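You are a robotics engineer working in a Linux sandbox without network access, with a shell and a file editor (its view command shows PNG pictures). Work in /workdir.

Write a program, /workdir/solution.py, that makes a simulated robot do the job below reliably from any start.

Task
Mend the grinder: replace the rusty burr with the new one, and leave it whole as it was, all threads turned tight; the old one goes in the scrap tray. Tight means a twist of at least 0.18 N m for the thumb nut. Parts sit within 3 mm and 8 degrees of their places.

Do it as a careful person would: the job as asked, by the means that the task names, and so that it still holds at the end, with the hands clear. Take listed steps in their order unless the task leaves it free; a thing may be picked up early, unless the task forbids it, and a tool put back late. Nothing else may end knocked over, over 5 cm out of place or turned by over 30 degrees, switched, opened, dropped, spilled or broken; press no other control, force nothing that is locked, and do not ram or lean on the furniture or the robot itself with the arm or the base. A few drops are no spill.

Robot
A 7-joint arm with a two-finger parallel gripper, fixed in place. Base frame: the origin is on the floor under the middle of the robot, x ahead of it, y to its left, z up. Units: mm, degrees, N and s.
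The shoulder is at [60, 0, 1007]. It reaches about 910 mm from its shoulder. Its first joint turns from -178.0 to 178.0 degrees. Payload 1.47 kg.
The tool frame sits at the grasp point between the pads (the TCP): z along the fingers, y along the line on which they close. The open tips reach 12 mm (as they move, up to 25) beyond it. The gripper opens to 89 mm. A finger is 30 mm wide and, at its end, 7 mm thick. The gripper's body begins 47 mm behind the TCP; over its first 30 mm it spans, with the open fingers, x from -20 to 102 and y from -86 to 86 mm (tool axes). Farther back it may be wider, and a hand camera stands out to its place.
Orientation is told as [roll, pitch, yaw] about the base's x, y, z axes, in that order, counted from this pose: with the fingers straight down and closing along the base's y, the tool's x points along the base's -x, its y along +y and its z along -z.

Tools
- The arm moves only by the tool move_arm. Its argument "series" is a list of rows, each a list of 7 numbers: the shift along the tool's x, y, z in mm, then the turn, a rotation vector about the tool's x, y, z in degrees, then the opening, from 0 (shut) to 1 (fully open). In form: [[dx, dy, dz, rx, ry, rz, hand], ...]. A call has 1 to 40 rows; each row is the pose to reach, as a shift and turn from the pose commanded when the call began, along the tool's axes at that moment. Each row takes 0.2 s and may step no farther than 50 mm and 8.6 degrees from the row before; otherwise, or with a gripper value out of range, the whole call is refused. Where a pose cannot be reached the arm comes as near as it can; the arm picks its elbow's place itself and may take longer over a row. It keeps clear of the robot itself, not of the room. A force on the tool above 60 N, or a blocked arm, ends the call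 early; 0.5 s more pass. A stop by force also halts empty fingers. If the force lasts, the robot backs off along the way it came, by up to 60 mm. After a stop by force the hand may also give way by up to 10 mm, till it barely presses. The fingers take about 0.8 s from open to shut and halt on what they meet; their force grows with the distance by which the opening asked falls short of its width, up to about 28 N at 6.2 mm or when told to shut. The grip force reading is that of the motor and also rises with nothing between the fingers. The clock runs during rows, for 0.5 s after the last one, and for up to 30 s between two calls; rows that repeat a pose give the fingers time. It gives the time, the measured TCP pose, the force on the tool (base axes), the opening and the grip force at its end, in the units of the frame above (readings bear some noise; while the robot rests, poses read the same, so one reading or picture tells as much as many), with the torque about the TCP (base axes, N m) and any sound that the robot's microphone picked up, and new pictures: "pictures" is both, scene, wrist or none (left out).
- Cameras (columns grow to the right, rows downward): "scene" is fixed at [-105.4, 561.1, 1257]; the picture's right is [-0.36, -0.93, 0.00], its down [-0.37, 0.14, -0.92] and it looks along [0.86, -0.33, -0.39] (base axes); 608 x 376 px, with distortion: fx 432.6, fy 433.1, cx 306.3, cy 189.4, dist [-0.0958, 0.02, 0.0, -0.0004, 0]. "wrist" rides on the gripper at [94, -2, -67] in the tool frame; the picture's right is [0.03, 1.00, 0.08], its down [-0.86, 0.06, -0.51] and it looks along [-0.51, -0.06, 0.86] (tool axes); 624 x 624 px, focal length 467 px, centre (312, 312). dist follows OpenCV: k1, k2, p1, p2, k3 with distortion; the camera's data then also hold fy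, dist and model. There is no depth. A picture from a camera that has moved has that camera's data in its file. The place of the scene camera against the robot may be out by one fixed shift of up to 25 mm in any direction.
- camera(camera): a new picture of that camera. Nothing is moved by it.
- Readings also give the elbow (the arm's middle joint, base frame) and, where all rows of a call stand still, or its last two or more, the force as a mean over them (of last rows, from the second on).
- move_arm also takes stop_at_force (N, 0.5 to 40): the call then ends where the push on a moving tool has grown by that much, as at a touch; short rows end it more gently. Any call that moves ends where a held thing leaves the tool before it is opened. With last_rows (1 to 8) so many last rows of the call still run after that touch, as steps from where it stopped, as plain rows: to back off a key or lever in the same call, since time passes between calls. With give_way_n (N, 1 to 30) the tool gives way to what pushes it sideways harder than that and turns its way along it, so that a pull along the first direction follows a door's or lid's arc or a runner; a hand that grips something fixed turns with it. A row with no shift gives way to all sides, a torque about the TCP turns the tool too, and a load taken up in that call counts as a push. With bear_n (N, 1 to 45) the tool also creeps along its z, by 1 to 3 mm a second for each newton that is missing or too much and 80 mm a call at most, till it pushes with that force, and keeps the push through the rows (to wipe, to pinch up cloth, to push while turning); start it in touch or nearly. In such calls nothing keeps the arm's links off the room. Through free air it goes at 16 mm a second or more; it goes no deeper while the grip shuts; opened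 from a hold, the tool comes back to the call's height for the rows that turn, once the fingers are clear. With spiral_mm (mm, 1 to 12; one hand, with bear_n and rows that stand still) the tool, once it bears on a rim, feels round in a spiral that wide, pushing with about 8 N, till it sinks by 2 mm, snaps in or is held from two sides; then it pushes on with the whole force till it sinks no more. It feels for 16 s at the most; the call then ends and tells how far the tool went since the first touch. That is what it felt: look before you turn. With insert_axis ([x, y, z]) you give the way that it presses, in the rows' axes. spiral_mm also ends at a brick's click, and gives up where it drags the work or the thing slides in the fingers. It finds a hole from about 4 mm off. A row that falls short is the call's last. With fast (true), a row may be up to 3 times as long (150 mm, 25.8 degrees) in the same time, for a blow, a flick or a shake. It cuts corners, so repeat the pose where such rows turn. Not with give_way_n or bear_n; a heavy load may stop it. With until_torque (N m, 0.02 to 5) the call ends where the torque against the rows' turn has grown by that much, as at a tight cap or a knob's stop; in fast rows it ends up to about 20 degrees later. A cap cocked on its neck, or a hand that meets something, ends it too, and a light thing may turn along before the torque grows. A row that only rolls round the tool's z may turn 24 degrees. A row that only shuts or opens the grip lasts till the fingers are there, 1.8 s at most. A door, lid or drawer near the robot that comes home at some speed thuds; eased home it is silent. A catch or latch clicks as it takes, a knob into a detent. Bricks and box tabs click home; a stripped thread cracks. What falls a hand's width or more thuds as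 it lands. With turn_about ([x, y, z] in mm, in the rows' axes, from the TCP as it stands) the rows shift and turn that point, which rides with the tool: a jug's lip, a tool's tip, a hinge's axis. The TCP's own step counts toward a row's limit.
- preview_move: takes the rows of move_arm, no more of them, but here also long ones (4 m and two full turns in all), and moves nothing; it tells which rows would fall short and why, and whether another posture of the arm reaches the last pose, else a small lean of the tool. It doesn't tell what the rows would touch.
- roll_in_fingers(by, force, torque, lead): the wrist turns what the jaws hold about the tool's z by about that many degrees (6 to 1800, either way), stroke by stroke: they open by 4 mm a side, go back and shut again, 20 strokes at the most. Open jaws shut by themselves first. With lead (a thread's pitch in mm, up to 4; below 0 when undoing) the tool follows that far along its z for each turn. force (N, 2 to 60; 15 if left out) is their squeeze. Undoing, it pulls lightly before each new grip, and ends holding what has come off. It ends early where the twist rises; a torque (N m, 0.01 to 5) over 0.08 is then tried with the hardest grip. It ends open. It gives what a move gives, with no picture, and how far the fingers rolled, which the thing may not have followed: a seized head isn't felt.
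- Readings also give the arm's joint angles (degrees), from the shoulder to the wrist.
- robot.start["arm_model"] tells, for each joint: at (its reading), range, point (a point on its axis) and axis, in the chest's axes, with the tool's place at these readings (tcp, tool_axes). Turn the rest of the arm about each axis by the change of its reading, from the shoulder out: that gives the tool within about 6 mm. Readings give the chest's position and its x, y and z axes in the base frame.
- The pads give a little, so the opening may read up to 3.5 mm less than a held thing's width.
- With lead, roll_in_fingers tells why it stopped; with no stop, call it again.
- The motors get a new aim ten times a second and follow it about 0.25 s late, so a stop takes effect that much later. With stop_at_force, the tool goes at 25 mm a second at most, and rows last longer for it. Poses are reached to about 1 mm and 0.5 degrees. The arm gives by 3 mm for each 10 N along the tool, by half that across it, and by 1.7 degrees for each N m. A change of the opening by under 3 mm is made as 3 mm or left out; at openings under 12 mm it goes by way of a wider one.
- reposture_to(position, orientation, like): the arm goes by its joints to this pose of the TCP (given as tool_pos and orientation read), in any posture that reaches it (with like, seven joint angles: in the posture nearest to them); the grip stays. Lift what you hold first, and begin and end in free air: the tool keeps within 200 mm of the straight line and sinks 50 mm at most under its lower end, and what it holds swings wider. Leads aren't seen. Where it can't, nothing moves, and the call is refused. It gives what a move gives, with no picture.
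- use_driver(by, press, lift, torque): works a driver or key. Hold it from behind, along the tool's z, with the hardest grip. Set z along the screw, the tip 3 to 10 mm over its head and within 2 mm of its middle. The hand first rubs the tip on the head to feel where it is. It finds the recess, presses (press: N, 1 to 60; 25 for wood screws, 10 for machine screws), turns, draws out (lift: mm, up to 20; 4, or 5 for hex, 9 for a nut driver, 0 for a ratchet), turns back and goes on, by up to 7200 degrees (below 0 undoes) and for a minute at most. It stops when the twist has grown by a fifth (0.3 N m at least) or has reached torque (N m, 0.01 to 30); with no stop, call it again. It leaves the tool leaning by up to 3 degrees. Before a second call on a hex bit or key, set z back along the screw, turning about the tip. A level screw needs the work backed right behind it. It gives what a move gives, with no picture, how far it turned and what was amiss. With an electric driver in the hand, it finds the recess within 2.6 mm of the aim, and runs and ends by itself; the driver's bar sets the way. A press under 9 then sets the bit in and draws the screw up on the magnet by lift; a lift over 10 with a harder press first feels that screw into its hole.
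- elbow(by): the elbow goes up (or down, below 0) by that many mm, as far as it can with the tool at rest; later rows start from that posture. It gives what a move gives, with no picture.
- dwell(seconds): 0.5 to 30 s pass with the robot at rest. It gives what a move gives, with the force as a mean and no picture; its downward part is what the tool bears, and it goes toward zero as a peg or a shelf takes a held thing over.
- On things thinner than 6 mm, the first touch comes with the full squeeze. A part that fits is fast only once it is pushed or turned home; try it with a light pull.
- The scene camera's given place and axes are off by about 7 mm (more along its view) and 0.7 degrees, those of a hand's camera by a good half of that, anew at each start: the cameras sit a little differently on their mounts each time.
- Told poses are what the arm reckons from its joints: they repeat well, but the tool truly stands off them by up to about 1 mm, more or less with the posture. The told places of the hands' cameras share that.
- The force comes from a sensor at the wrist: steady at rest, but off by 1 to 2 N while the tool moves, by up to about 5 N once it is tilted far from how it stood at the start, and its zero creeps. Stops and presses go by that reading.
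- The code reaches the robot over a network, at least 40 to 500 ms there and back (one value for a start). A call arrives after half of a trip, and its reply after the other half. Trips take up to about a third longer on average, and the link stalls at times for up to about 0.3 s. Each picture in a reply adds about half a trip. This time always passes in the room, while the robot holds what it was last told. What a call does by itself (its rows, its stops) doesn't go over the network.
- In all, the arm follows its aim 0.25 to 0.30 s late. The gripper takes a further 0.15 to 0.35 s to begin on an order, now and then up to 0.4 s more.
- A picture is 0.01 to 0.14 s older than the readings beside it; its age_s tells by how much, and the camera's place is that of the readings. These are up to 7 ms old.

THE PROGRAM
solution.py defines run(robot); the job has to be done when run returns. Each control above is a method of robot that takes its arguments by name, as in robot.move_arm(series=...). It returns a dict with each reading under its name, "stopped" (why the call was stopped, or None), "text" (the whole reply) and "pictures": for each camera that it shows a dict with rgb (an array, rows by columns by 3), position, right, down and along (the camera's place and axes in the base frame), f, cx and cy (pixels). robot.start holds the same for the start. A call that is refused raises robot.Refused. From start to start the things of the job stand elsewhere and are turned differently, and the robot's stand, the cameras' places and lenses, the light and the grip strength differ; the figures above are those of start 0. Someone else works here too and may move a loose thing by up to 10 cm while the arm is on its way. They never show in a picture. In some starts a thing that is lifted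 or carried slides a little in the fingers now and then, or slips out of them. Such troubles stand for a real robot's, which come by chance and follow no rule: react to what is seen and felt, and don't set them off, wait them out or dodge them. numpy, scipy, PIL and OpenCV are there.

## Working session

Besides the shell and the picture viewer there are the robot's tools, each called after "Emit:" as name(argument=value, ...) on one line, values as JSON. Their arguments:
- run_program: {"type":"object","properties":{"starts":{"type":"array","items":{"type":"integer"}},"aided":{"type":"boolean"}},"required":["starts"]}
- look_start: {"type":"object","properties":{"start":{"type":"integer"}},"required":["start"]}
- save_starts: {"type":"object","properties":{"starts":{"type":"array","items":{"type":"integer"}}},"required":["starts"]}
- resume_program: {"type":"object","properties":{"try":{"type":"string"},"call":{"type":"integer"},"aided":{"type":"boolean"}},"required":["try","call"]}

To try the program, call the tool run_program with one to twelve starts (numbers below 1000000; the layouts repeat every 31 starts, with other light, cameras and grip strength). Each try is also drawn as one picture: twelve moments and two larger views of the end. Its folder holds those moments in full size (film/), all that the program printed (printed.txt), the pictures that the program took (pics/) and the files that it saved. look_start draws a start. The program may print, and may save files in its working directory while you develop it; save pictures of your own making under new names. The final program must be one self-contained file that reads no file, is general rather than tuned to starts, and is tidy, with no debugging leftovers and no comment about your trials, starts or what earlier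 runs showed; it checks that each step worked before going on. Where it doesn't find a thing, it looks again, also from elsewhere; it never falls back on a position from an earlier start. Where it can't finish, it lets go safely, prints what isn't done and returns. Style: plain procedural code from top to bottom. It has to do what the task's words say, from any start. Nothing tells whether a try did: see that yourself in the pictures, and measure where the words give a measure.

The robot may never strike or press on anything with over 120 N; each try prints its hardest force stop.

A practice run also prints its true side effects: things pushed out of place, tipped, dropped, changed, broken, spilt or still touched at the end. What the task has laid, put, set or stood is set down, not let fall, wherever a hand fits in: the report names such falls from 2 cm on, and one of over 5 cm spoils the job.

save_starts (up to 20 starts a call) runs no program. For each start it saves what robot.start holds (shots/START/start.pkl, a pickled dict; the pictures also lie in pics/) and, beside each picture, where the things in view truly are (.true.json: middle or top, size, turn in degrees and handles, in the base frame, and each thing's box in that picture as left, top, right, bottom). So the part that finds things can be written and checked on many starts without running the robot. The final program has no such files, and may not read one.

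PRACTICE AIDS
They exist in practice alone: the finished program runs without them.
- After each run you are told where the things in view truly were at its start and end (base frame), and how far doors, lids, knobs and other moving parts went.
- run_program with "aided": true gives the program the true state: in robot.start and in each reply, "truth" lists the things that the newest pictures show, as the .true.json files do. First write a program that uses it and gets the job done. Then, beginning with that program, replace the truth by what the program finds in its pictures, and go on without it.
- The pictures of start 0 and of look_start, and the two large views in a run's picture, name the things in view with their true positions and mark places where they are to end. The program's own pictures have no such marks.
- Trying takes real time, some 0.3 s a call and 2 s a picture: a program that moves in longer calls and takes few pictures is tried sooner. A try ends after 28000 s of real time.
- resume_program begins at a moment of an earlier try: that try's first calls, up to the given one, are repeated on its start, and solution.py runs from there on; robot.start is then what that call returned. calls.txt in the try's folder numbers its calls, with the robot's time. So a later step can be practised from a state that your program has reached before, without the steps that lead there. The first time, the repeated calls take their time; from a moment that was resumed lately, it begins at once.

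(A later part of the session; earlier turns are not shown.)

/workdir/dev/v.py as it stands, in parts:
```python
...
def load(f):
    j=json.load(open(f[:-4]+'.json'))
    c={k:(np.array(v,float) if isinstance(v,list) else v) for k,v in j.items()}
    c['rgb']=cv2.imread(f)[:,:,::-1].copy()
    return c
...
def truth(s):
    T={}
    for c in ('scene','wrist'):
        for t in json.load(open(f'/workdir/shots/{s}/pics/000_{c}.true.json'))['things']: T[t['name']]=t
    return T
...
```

View /tmp/a.png

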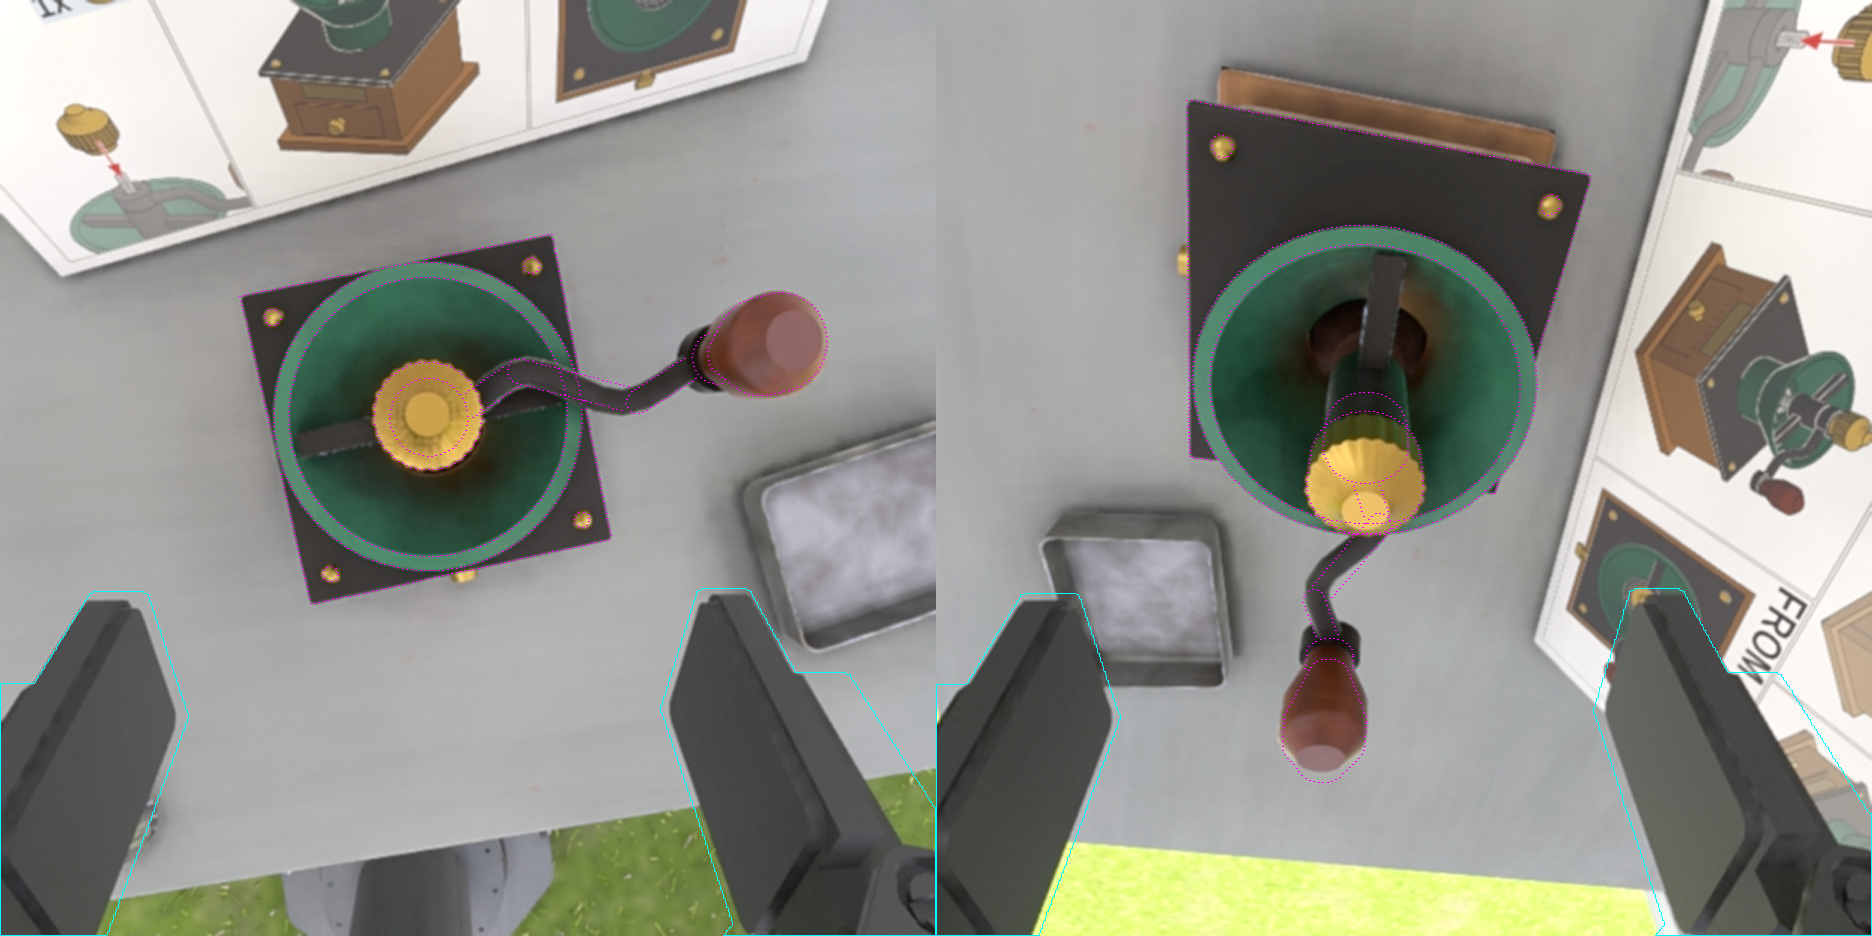

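```bash
cd /workdir && ls . src dev runs | head -120 && cat src/a_base.py src/b_shapes.py src/c_fit.py
```

```text
.:
dev
pics
runs
shots
solution.py
src
start0

dev:
cal.pkl
e1.py
lib.py
mont.py
off.py
v.py

runs:
003_start0
004_start0
005_start11
006_start11
007_start11
008_start11
009_start11
010_start11
010_start2
011_start12
011_start14
011_start19
011_start2
011_start4
011_start6
011_start7
011_start9
012_start2
013_start0
013_start1
013_start13
013_start15
013_start2
013_start22
013_start27
013_start3
013_start4
013_start5
013_start6
013_start9

src:
a_base.py
b_shapes.py
c_fit.py
"""Mend the coffee grinder: strip its shaft, swap the burr and build it up again.

Units are mm, degrees and N. Poses are 4 x 4 matrices in the base frame. All things are found
by fitting their outlines to pictures of the wrist camera, which is first calibrated on the grinder.
"""
import cv2
import numpy as np
from scipy import ndimage
from scipy.spatial.transform import Rotation

SHOULDER = np.array([60.0, 0.0, 1007.0])
WRIST_BEHIND, WRIST_ASIDE, ARM_SPAN = 247.0, 76.0, 646.0
FULL_OPENING = 88.8
UP = np.array([0.0, 0.0, 1.0])
TIGHT = 0.27

state = {}
poses = {}


class Setback(Exception):
    """A step did not work, but may be tried again."""


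class Stuck(Exception):
    """The job cannot go on."""


# ---------------------------------------------------------------- geometry

def turn(vector):
    return Rotation.from_rotvec(np.asarray(vector, float), degrees=True).as_matrix()


def turn_vector(axes):
    return Rotation.from_matrix(axes).as_rotvec(degrees=True)


def frame(place=(0, 0, 0), axes=None):
    pose = np.eye(4)
    pose[:3, 3] = place
    if axes is not None:
        pose[:3, :3] = axes
    return pose


def upright(place, yaw):
    return frame(place, turn(UP * yaw))


def shifted(pose, shift):
    return frame(pose[:3, 3] + shift, pose[:3, :3])


def turned_about(pose, pivot, vector):
    return frame(pivot, turn(vector)) @ frame(-pivot) @ pose


def apply(pose, points):
    return np.asarray(points, float) @ pose[:3, :3].T + pose[:3, 3]


def wrap(angle, period=360.0):
    return (angle + period / 2) % period - period / 2


def bearing(vector):
    return float(np.degrees(np.arctan2(vector[1], vector[0])))


def heading(angle):
    return np.array([np.cos(np.radians(angle)), np.sin(np.radians(angle)), 0.0])


def swing(direction):
    """The shortest turn that takes straight up to this direction."""
    axis = np.cross(UP, direction)
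    sine = np.linalg.norm(axis)
    return axis * np.degrees(np.arctan2(sine, direction[2])) / max(sine, 1e-12)


def tilt_of(pose):
    return float(np.degrees(np.arccos(np.clip(pose[2, 2], -1, 1))))


def apart(first, second):
    """The level distance between two poses."""
    return float(np.linalg.norm(first[:2, 3] - second[:2, 3]))


# ---------------------------------------------------------------- the things, at their nominal size

def lathe(*profile, x=0.0, y=0.0):
    angles = np.radians(np.arange(0, 360, 7.5))
    return np.vstack([np.c_[x + r * np.cos(angles), y + r * np.sin(angles), np.full(len(angles), z)]
                      for r, z in profile])


def box(xs, ys, zs):
    return np.array([[x, y, z] for x in xs for y in ys for z in zs], float)


def rod(start, end, radius):
    ball = lathe(*[(radius * np.cos(a), radius * np.sin(a)) for a in np.radians([-75, -40, 0, 40, 75])])[::4]
    return np.vstack([ball + start, ball + end])


# A shape is a list of convex pieces from the bottom up: (corners, the cue that marks its edge, whether it hides).
CRANK_ARM = [(9, 0, 5), (27, 7.5, 5), (58, -7.5, 5), (78, 0, 5)]
BURR = lathe((17.8, 0), (17.8, 8), (10.4, 26))
SHAPES = {
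    "grinder": [(box((-60, 60), (-60, 60), (77, 80)), "dark", True)]
    + [(lathe((3, 80), (2.2, 82), (0.5, 83), x=x, y=y), "brass", True) for x in (-50, 50) for y in (-50, 50)]
    + [(lathe((4.6, 80), (4.6, 156), (2.6, 171)), None, True)],
    "rusty burr": [(BURR, "red", True)],
    "new burr": [(BURR, None, True), (lathe((5.5, 0)), "dark", False),
                 (lathe((5.5, 26)), "any", False), (lathe((10.4, 26)), "any", False)],
    "hopper": [(lathe((25, 0), (25, 23)), "green", True), (lathe((25, 23), (47, 51.5)), "green", True),
               (lathe((42.5, 51.5)), "shade", False), (box((-40, 40), (-3, 3), (46, 51)), "not green", True),
               (lathe((10.4, 40), (10.4, 66)), "not green", True)],
    "crank": [(rod(a, b, 3.4), "dark", True) for a, b in zip(CRANK_ARM, CRANK_ARM[1:])]
    + [(lathe((10.4, 0), (10.4, 10)), "dark", True), (lathe((7.5, 2), (7.5, 9), x=84), "dark", True),
       (lathe((6, 9), (12, 27), (11.5, 35), (6, 42), x=84), "red", True)],
    "thumb nut": [(lathe((9, 0), (13, 5), (13, 17), (4.7, 25)), "brass", True)],
}


# ---------------------------------------------------------------- fitting shapes to pictures

def fingertip(width):
    """How far the tips reach beyond the TCP at this opening."""
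    return float(np.interp(width, [0, 22, 40, 53, 71, 89], [24.6, 25.3, 24.2, 22.5, 18.5, 12.3]))


def finger_pieces(width):
    tip, pieces = fingertip(width), []
    for side in (-1, 1):
        pad, back, knuckle, link = side * (width / 2 + np.array([0, 7.5, 15, 42]))
        pieces.append(box((-15, 15), (pad, back), (tip, tip - 40)))
        pieces.append(box((-15, 15), (pad, knuckle), (tip - 17, tip - 50)))
        pieces.append(np.vstack([box((-17, 17), (pad, knuckle + side * 3), (tip - 38,)),
                                 box((-17, 17), (side * 5, link), (-55,))]))
    return pieces


def make_view(picture, tool, width):
    """Turn a wrist picture into maps of the cues that tell the things apart, with the bench top as grey."""
    rgb = cv2.GaussianBlur(np.asarray(picture["rgb"], np.float32), (0, 0), 0.7)
    sample = rgb[::6, ::6].reshape(-1, 3)
    balanced = sample / state["grey"] * state["grey"].mean()
    plain = (balanced.min(1) > 0.75 * balanced.max(1)) & (sample.mean(1) > 70)
    if plain.mean() > 0.05:
        state["grey"] = np.median(sample[plain], axis=0)
    r, g, b = np.moveaxis((rgb / state["grey"]).astype(np.float32), 2, 0)
    green = np.clip((np.minimum(g, 1.5 * b) - r) / (g + r + 0.12), 0, 0.3)
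    cues = {"dark": -np.minimum(np.maximum(r, g), 1.2), "shade": -2 * g, "any": (r + g + b) / 2,
            "green": 2 * green, "not green": -2 * green,
            "brass": np.clip((np.minimum(g, 1.1 * r) - b) / (g + b + 0.12), 0, 0.5) * 1.5,
            "red": np.clip((r - g) / (r + g + 0.12), 0, 0.35) * 2}
    axes = np.column_stack([picture["right"], picture["down"], picture["along"]])
    axes = Rotation.from_matrix(axes).as_matrix()
    return {"colour": np.dstack([r, g, b]), "cues": cues, "told": frame(picture["position"], axes),
            "f": np.array([picture["f"], picture.get("fy", picture["f"])]), "tool": tool, "width": width,
            "centre": np.array([picture["cx"], picture["cy"]]) - 0.5, "size": rgb.shape[:2]}


def eye_of(view):
    return view["told"] @ state["mount"]


def project(view, points, mount=None):
    eye = eye_of(view) if mount is None else view["told"] @ mount
    local = (points - eye[:3, 3]) @ eye[:3, :3]
    return view["centre"] + view["f"] * local[..., :2] / np.maximum(local[..., 2:], 5.0)


def point_at(view, pixel, height):
    """Where the ray through a pixel meets the level plane at this height."""
    eye = eye_of(view)
    ray = eye[:3, :3] @ np.append((np.asarray(pixel) - view["centre"]) / view["f"], 1.0)
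    return eye[:3, 3] + ray * (height - eye[2, 3]) / ray[2]


def read(image, pixels):
    pixels = pixels.astype(np.float32)
    return cv2.remap(image, pixels[..., 0], pixels[..., 1], cv2.INTER_LINEAR, borderMode=cv2.BORDER_REPLICATE)


def cover(mask, pixels, margin):
    hull = cv2.convexHull(np.round(np.clip(pixels, -5000, 5000)).astype(np.int32))
    cv2.fillConvexPoly(mask, hull, 1)
    if margin:
        cv2.polylines(mask, [hull], True, 1, 2 * margin)


def corners_of(name, pose):
    return [apply(pose, corners * state["scale"]) for corners, _, hides in SHAPES[name] if hides]


def hidden_by(view, others):
    """The pixels that the fingers and some other things, given by name and pose, cover."""
    mask = np.zeros(view["size"], np.uint8)
    for corners in finger_pieces(view["width"]):
        cover(mask, project(view, apply(view["tool"], corners)), 3 if state["calibrated"] else 20)
    for name, pose in others.items():
        for corners in corners_of(name, pose):
            cover(mask, project(view, corners), 5)
    return mask


def outline(view, name, pose, hidden):
    """The visible edges of a thing: for each piece its cue, and points in the thing's frame, pixels and normals."""
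    hidden, edges = hidden.copy(), []
    for corners, cue, hides in reversed(SHAPES[name]):
        pixels = project(view, apply(pose, corners * state["scale"]))
        if cue:
            order = cv2.convexHull(pixels.astype(np.float32), returnPoints=False)[:, 0]
            order = np.append(order, order[0])
            sides = np.diff(pixels[order], axis=0)
            lengths = np.linalg.norm(sides, axis=1) + 1e-9
            run = np.append(0, np.cumsum(lengths))
            marks = np.arange(1.5, run[-1], 3.0)
            side = np.searchsorted(run, marks) - 1
            points = np.column_stack([np.interp(marks, run, corners[order, k]) for k in range(3)])
            spots = project(view, apply(pose, points * state["scale"]))
            normals = sides[side][:, ::-1] * [1, -1] / lengths[side, None]
            seen = np.all((spots > 4) & (spots < np.array(view["size"][::-1]) - 5), axis=1)
            seen[seen] = hidden[tuple(np.round(spots[seen]).astype(int).T[::-1])] == 0
            if seen.any():
                edges.append((cue, points[seen], spots[seen], normals[seen]))
        if hides:
            cover(hidden, pixels, 2)
    return edges


def match_edges(view, name, pose, hidden, reach):
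    """Search across the outline for the picture's edges: points, matched pixels, normals, offsets, success."""
    steps, found = np.arange(-reach - 2, reach + 2.01, 0.5), []
    for cue, points, spots, normals in outline(view, name, pose, hidden):
        profile = read(view["cues"][cue], spots[:, None] + steps[None, :, None] * normals[:, None])
        profile = ndimage.gaussian_filter1d(profile, 1.2, axis=1, mode="nearest")
        drop = profile[:, :-6] - profile[:, 6:]
        drop = np.abs(drop) if cue == "any" else drop
        best = 1 + np.argmax(drop[:, 1:-1] * (1 - 0.4 * (steps[4:-4] / reach) ** 2), axis=1)
        before, peak, after = (drop[np.arange(len(best)), best + k] for k in (-1, 0, 1))
        bend = np.minimum(before - 2 * peak + after, -1e-6)
        offsets = steps[3:-3][best] + 0.5 * np.clip((before - after) / (2 * bend), -1.5, 1.5)
        found.append((points, spots + normals * offsets[:, None], normals, offsets, peak > 0.07))
    if not found:
        return np.zeros((0, 3)), np.zeros((0, 2)), np.zeros((0, 2)), np.zeros(0), np.zeros(0, bool)
    return tuple(np.concatenate(column) for column in zip(*found))


def fit(name, guess, views, slack, others=None, reaches=(12, 6, 3), scale_slack=0.0, mount_slack=(0,) * 6):
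    """Refine a thing's pose on its edges; return it and the share of its outline that the pictures bear out.

    slack says how far the guess may be off: along and about the base's axes, with 0 for what is known.
    The common scale of the parts and the camera's mount are refined too where they are given slack.
    """
    spread = np.array([*slack, scale_slack, *mount_slack], float)
    free = np.flatnonzero(spread)
    scale, mount, values = state["scale"], state["mount"], np.zeros(len(free))
    masks = [hidden_by(view, others or {}) for view in views]

    def unpack(values):
        change = np.zeros(len(spread))
        change[free] = values * spread[free]
        return (frame(guess[:3, 3] + change[:3], turn(change[3:6]) @ guess[:3, :3]),
                scale * (1 + change[6]), mount @ frame(change[7:10], turn(change[10:])))

    def misses(values, matches):
        pose, size, eye = unpack(values)
        return np.concatenate([((project(view, apply(pose, points * size), eye) - targets) * normals).sum(1)[good]
                               for view, (points, targets, normals, _, good) in zip(views, matches)])

    pose = guess
    for reach in reaches:
        matches = [match_edges(view, name, pose, mask, reach) for view, mask in zip(views, masks)]
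        for _ in range(4):
            miss = misses(values, matches)
            slopes = np.column_stack([(misses(values + step, matches) - miss) / 1e-3
                                      for step in 1e-3 * np.eye(len(free))])
            weighted = slopes.T / (1 + (miss / (0.25 * reach)) ** 2) / 4
            values = values - np.linalg.solve(weighted @ slopes + np.eye(len(free)), weighted @ miss + values)
        pose, state["scale"], state["mount"] = unpack(values)
    total = sum(len(match[0]) for match in matches)
    return pose, float(np.sum(np.abs(misses(values, matches)) < 1.3)) / max(total, 25)
```

```bash
cd /workdir; cat dev/off.py dev/lib.py dev/v.py dev/mont.py dev/e1.py
```

```text
import glob, pickle, sys, time
for _f in sorted(glob.glob('/workdir/src/*.py')): exec(compile(open(_f).read(),_f,'exec'))
sys.path.insert(0,'/workdir/dev')
from mont import mont
np.set_printoptions(precision=2,suppress=True,linewidth=170)
def toolof(r): return frame(r['tool_pos'],Rotation.from_euler('xyz',r['orientation'],degrees=True).as_matrix()@np.diag([-1.,1,-1]))
def reset():
    state.clear(); poses.clear(); state.update(grey=np.array([130.,130,130]),mount=np.eye(4),scale=1.0,calibrated=False,held=None)
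def views_of(d):
    L=pickle.load(open(d+'/log.pkl','rb'))
    return [make_view(r['cam'],toolof(r),r['gripper_width']) for r in L],L
def tscale(T):
    g=T['coffee grinder']; return sum(g['size'])/(134+142+173)*0.95/0.9386
def draw(view,items,others=None,z=1,crop=None,hide=True):
    im=(np.clip(view['colour']/1.7,0,1)**0.75*255).astype(np.uint8)[:,:,::-1].copy()
    im=cv2.resize(im,None,fx=z,fy=z,interpolation=cv2.INTER_CUBIC)
    m=hidden_by(view,others or {})
    allp=[]
    for n,p in items.items():
        for cue,pts,sp,no in outline(view,n,p,m):
            allp.append(sp)
            for q in sp:
                x,y=((q+0.5)*z).astype(int); im[y,x]=(255,0,255); im[y,x-1]=(255,0,255)
    if hide:
        cs,_=cv2.findContours(cv2.resize(m,None,fx=z,fy=z,interpolation=cv2.INTER_NEAREST),cv2.RETR_LIST,cv2.CHAIN_APPROX_NONE); cv2.drawContours(im,cs,-1,(255,255,0))
    if crop and allp:
        a=np.vstack(allp); c=(a.min(0)+a.max(0))/2*z
        im=cv2.getRectSubPix(im,(crop,crop),(float(int(c[0]))+.5,float(int(c[1]))+.5))
    return im
import numpy as np, cv2, pickle
from scipy.spatial.transform import Rotation as Rot
R0=np.diag([-1.,1.,-1.])
S={}
def rot(rpy): return Rot.from_euler('xyz',rpy,degrees=True).as_matrix()@R0
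def down(yaw,pitch=0): return rot([0,pitch,yaw])
def init(robot):
    S['robot']=robot; S['r']=robot.start; S['hand']=1.0; S['n']=0
    S['truth']={}
    note(robot.start)
def note(r):
    if 'tool_pos' in r: S['r']=r
    for t in r.get('truth') or []: S['truth'][t['name']]=t
    return r
def pose(): return np.array(S['r']['tool_pos']),rot(S['r']['orientation'])
def show(tag):
    r=S['r']; print(tag,'t',r['clock'],r['tool_pos'],r['orientation'],'F',r['contact_force'],'T',r['ft_torque'],'w',r['gripper_width'],r['grasp_force'],'J',[round(x) for x in r['joint angles']],'|',r['stopped'])
def goto(p=None,R=None,hand=None,step=40,ang=8,hold=0,**kw):
    p0,Ra=pose()
    p=p0 if p is None else np.array(p,float); R=Ra if R is None else R
    if hand is not None: S['hand']=hand
    d=Ra.T@(p-p0); rv=Rot.from_matrix(Ra.T@R).as_rotvec(degrees=True)
    n=int(max(1,np.ceil(np.linalg.norm(d)/step),np.ceil(np.linalg.norm(rv)/ang)))
    rows=[[*(d*k/n),*(rv*k/n),S['hand']] for k in range(1,n+1)]
    rows+= [rows[-1]]*hold
    rows=[[float(x) for x in r] for r in rows]
    return note(S['robot'].move_arm(series=rows[:40],**kw))
def grip(hand,n=1,**kw):
    S['hand']=hand
    return note(S['robot'].move_arm(series=[[0,0,0,0,0,0,hand]]*n,**kw))
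def camtool():
    st=S['robot'].start
    c=(st.get('pictures') or {}).get('wrist') or S['robot'].camera(camera='wrist')['pictures']['wrist']
    R=rot(st['orientation']); p=np.array(st['tool_pos'])
    return R.T@(c['position']-p), R.T@c['along']
def look(target,dist,yaw,pitch=0,pics='wrist'):
    if 'ct' not in S: S['ct']=camtool()
    cp,ca=S['ct']; R=down(yaw,pitch)
    p=np.array(target,float)-R@(cp+ca*dist)
    return goto(p,R,hold=1,pictures=pics)
def tr(*names,cam='wrist'):
    if cam: note(S['robot'].camera(camera=cam))
    for n in names:
        t=S['truth'].get(n); print('    ',n,t and (t['centre'],t['yaw'],t['tilt'],t['foot_top_z']))
def fine(p,R=None,**kw):
    goto(p,R,**kw); goto(p,R)
import json, numpy as np, cv2, glob, pickle
def load(f):
    j=json.load(open(f[:-4]+'.json'))
    c={k:(np.array(v,float) if isinstance(v,list) else v) for k,v in j.items()}
    c['rgb']=cv2.imread(f)[:,:,::-1].copy()
    return c
def proj(c,P):
    d=np.asarray(P,float)-c['position']
    z=d@c['along']
    return np.stack([c['cx']+c['f']*(d@c['right'])/z,c['cy']+c['f']*(d@c['down'])/z],-1)
def truth(s):
    T={}
    for c in ('scene','wrist'):
        for t in json.load(open(f'/workdir/shots/{s}/pics/000_{c}.true.json'))['things']: T[t['name']]=t
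    return T
def side(c,ax,z0,z1,w,res=8,gamma=0.6):
    ax=np.array(ax,float); d=ax-c['position'][:2]; d/=np.linalg.norm(d); t=np.array([d[1],-d[0]])
    u=np.arange(-w,w,1/res); z=np.arange(z1,z0,-1/res); U,Z=np.meshgrid(u,z)
    P=np.dstack([ax[0]+U*t[0],ax[1]+U*t[1],Z]); q=proj(c,P).astype(np.float32)
    im=cv2.remap(c['rgb'],q[...,0]-.5,q[...,1]-.5,cv2.INTER_CUBIC)
    im=(255*(im/255.)**gamma).astype(np.uint8)[:,:,::-1].copy()
    for zz in range(int(z0),int(z1)):
        if zz%5==0:
            y=int((z1-zz)*res); cv2.line(im,(0,y),(12,y),(0,255,255)); cv2.putText(im,str(zz),(14,y+4),0,0.4,(0,255,255))
            for uu in range(-int(w)//5*5,int(w),5): cv2.circle(im,(int((uu+w)*res),y),1,(255,255,0) if uu else (0,0,255),-1)
    return im
import cv2, numpy as np, sys
def mont(files, cols, out, scale=1.0):
    ims=[cv2.imread(f) if isinstance(f,str) else f for f in files]
    ims=[cv2.resize(i,None,fx=scale,fy=scale,interpolation=cv2.INTER_AREA if scale<1 else cv2.INTER_CUBIC) for i in ims]
    h=max(i.shape[0] for i in ims); w=max(i.shape[1] for i in ims)
    rows=(len(ims)+cols-1)//cols
    M=np.zeros((rows*h,cols*w,3),np.uint8)
    for k,i in enumerate(ims):
        M[k//cols*h:k//cols*h+i.shape[0],k%cols*w:k%cols*w+i.shape[1]]=i
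    cv2.imwrite(out,M)
if __name__=='__main__':
    mont(sys.argv[4:],int(sys.argv[2]),sys.argv[1],float(sys.argv[3]))
def lean(p,R,pivot=None):
    pivot=p if pivot is None else pivot
    for a in range(0,40):
        u=np.array([p[0]-60,p[1],0]); u/=np.linalg.norm(u); t=np.array([u[1],-u[0],0])
        L=Rot.from_rotvec(t*a,degrees=True).as_matrix(); R1=L@R; p1=pivot+L@(p-pivot)
        z=R1[:,2]; f=p1-247*z-[60,0,1007]; along=f@z; rad=np.sqrt(f@f-along**2)
        if np.hypot(along,rad-76)<640: break
    return p1,R1
def run(robot):
    init(robot)
    T=S['truth']
    for az in (10,40,70):
        a=np.radians(az); P=[60+500*np.cos(a),500*np.sin(a),1180]
        if az==10: note(robot.reposture_to(position=P,orientation=[0,30,az-180],like=[az,0,0,80,0,50,0])); goto(P,down(az-180,30),hold=1,pictures='wrist')
        else: goto(P,down(az-180,30),hold=1,pictures='wrist')
    g=np.array(T['thumb nut']['centre']); az=np.degrees(np.arctan2(g[1],g[0]-60)); u=np.array([np.cos(np.radians(az)),np.sin(np.radians(az)),0])
    goto(g+[0,0,170]-48*u,down(az-180,30),hold=1,pictures='wrist')
    goto(g+[0,0,70]-48*u,down(az-180,30),hold=1,pictures='wrist')
    for dy in (0,110,0,-110):
        goto(*lean(g+[0,0,65],down(az-180+dy)),hold=1,pictures='wrist' if dy or S['n']==0 else 'none'); S['n']+=1
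    goto(g+[0,0,100]-48*u,down(az-180,30))
    for n,h in (('new burr',(150,)),('mill scrap',(150,))):
        t=T[n]; b=np.array(t.get('centre',t.get('top'))); az=np.degrees(np.arctan2(b[1],b[0]-60)); u=np.array([np.cos(np.radians(az)),np.sin(np.radians(az)),0])
        goto(b+[0,0,250]-48*u,down(az-180,30),hold=1,pictures='wrist')
        if n=='new burr':
            b=np.array(T[n]['centre'])
            if np.linalg.norm((b-g)[:2])>190:
                goto(b+[0,0,50]-48*u,down(az-180,30),hand=0.5,hold=1,pictures='wrist')
                goto(b+[0,0,250]-48*u,down(az-180,30),hand=1)
    pickle.dump(T,open('truth.pkl','wb')); pickle.dump(S['log'],open('log.pkl','wb'))
_note=note
def note(r):
    if r.get('pictures',{}).get('wrist') is not None and 'tool_pos' in r: S.setdefault('log',[]).append({k:v for k,v in r.items() if k!='pictures'}|{'cam':r['pictures']['wrist']})
    return _note(r)
```

```bash
cd /workdir && ls runs/013_start0 runs/013_start0/pics && python3 - <<'E'
import pickle
T=pickle.load(open('runs/013_start0/truth.pkl','rb'))
for k,v in T.items(): print(k,v)
L=pickle.load(open('runs/013_start0/log.pkl','rb'))
print({k:(v if k not in('cam','arm_model','truth') else '..') for k,v in L[3].items()})
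E
python3 dev/mont.py /tmp/m.png 4 0.5 $(ls runs/013_start0/pics/*wrist*.png | head -12)
```

```text
runs/013_start0:
calls.txt
film
film.png
log.pkl
pics
printed.txt
solution.py
truth.pkl

runs/013_start0/pics:
000_scene.json
000_scene.png
000_wrist.json
000_wrist.png
002_wrist.json
002_wrist.png
003_wrist.json
003_wrist.png
005_wrist.json
005_wrist.png
006_wrist.json
006_wrist.png
008_wrist.json
008_wrist.png
009_wrist.json
009_wrist.png
010_wrist.json
010_wrist.png
013_wrist.json
013_wrist.png
016_wrist.json
016_wrist.png
018_wrist.json
018_wrist.png
coffee grinder {'name': 'coffee grinder', 'centre': [596.0, 432.0, 829.0], 'size': [134.0, 142.0, 173.0], 'yaw': -73.0, 'tilt': 0, 'foot_top_z': [742.0, 915.0]}
new burr {'name': 'new burr', 'centre': [522.0, 546.0, 756.0], 'size': [38.0, 36.0, 26.0], 'yaw': -162.0, 'tilt': 0, 'foot_top_z': [742.0, 769.0]}
hopper {'name': 'hopper', 'centre': [600.0, 433.0, 857.0], 'size': [95.0, 95.0, 66.0], 'yaw': -73.0, 'tilt': 0, 'foot_top_z': [823.0, 890.0]}
crank {'name': 'crank', 'centre': [613.0, 390.0, 911.0], 'size': [108.0, 26.0, 43.0], 'yaw': -73.0, 'tilt': 0, 'foot_top_z': [890.0, 933.0]}
thumb nut {'name': 'thumb nut', 'centre': [600.0, 433.0, 913.0], 'size': [26.0, 26.0, 25.0], 'yaw': -73.0, 'tilt': 0, 'foot_top_z': [900.0, 925.0]}
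rusty burr {'name': 'rusty burr', 'centre': [600.0, 433.0, 837.0], 'size': [38.0, 36.0, 26.0], 'yaw': -73.0, 'tilt': 0, 'foot_top_z': [823.0, 850.0]}
mill scrap {'name': 'mill scrap', 'top': [772.0, 114.0, 746.0], 'size': [115.0, 94.0], 'yaw': -56.0}
leaflet {'name': 'leaflet', 'centre': [901.0, 530.0, 871.0], 'size': [406.0, 186.0, 256.0], 'yaw': -48.0, 'tilt': 0, 'foot_top_z': [742.0, 999.0]}
scrap tray {'name': 'scrap tray', 'centre': [772.0, 114.0, 754.0], 'size': [121.0, 100.0, 23.0], 'yaw': -56.0, 'tilt': 0, 'foot_top_z': [742.0, 766.0]}
{'stopped': None, 'text': "clock: 9.8\ntool_pos: [231.1, 470.1, 1179.9]\norientation: [-0.1, 30.0, -110.1]\ncontact_force: [-0.4, -1.1, 0.5]\nft_torque: [0.11, -0.02, 0.01]\ngripper_width: 88.8\ngrasp_force: 0.0\njoint angles: [37.8, -19.5, 26.1, 110.9, 13.2, 57.1, -9.2]\nelbow: [3.9, -13.8, 1299.0]\njoints allow a turn about the tool's z of: [190.0, -180.0]\nchest position: [0.1, 0.1, 1006.9]\nchest axes: [[1.0, 0.0, 0.0], [0.0, 1.0, 0.0], [0.0, 0.0, 1.0]]", 'clock': 9.8, 'tool_pos': [231.1, 470.1, 1179.9], 'orientation': [-0.1, 30.0, -110.1], 'contact_force': [-0.4, -1.1, 0.5], 'ft_torque': [0.11, -0.02, 0.01], 'gripper_width': 88.8, 'grasp_force': 0.0, 'joint angles': [37.8, -19.5, 26.1, 110.9, 13.2, 57.1, -9.2], 'elbow': [3.9, -13.8, 1299.0], "joints allow a turn about the tool's z of": [190.0, -180.0], 'chest position': [0.1, 0.1, 1006.9], 'chest axes': [[1.0, 0.0, 0.0], [0.0, 1.0, 0.0], [0.0, 0.0, 1.0]], 'truth': '..', 'cam': '..'}
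```

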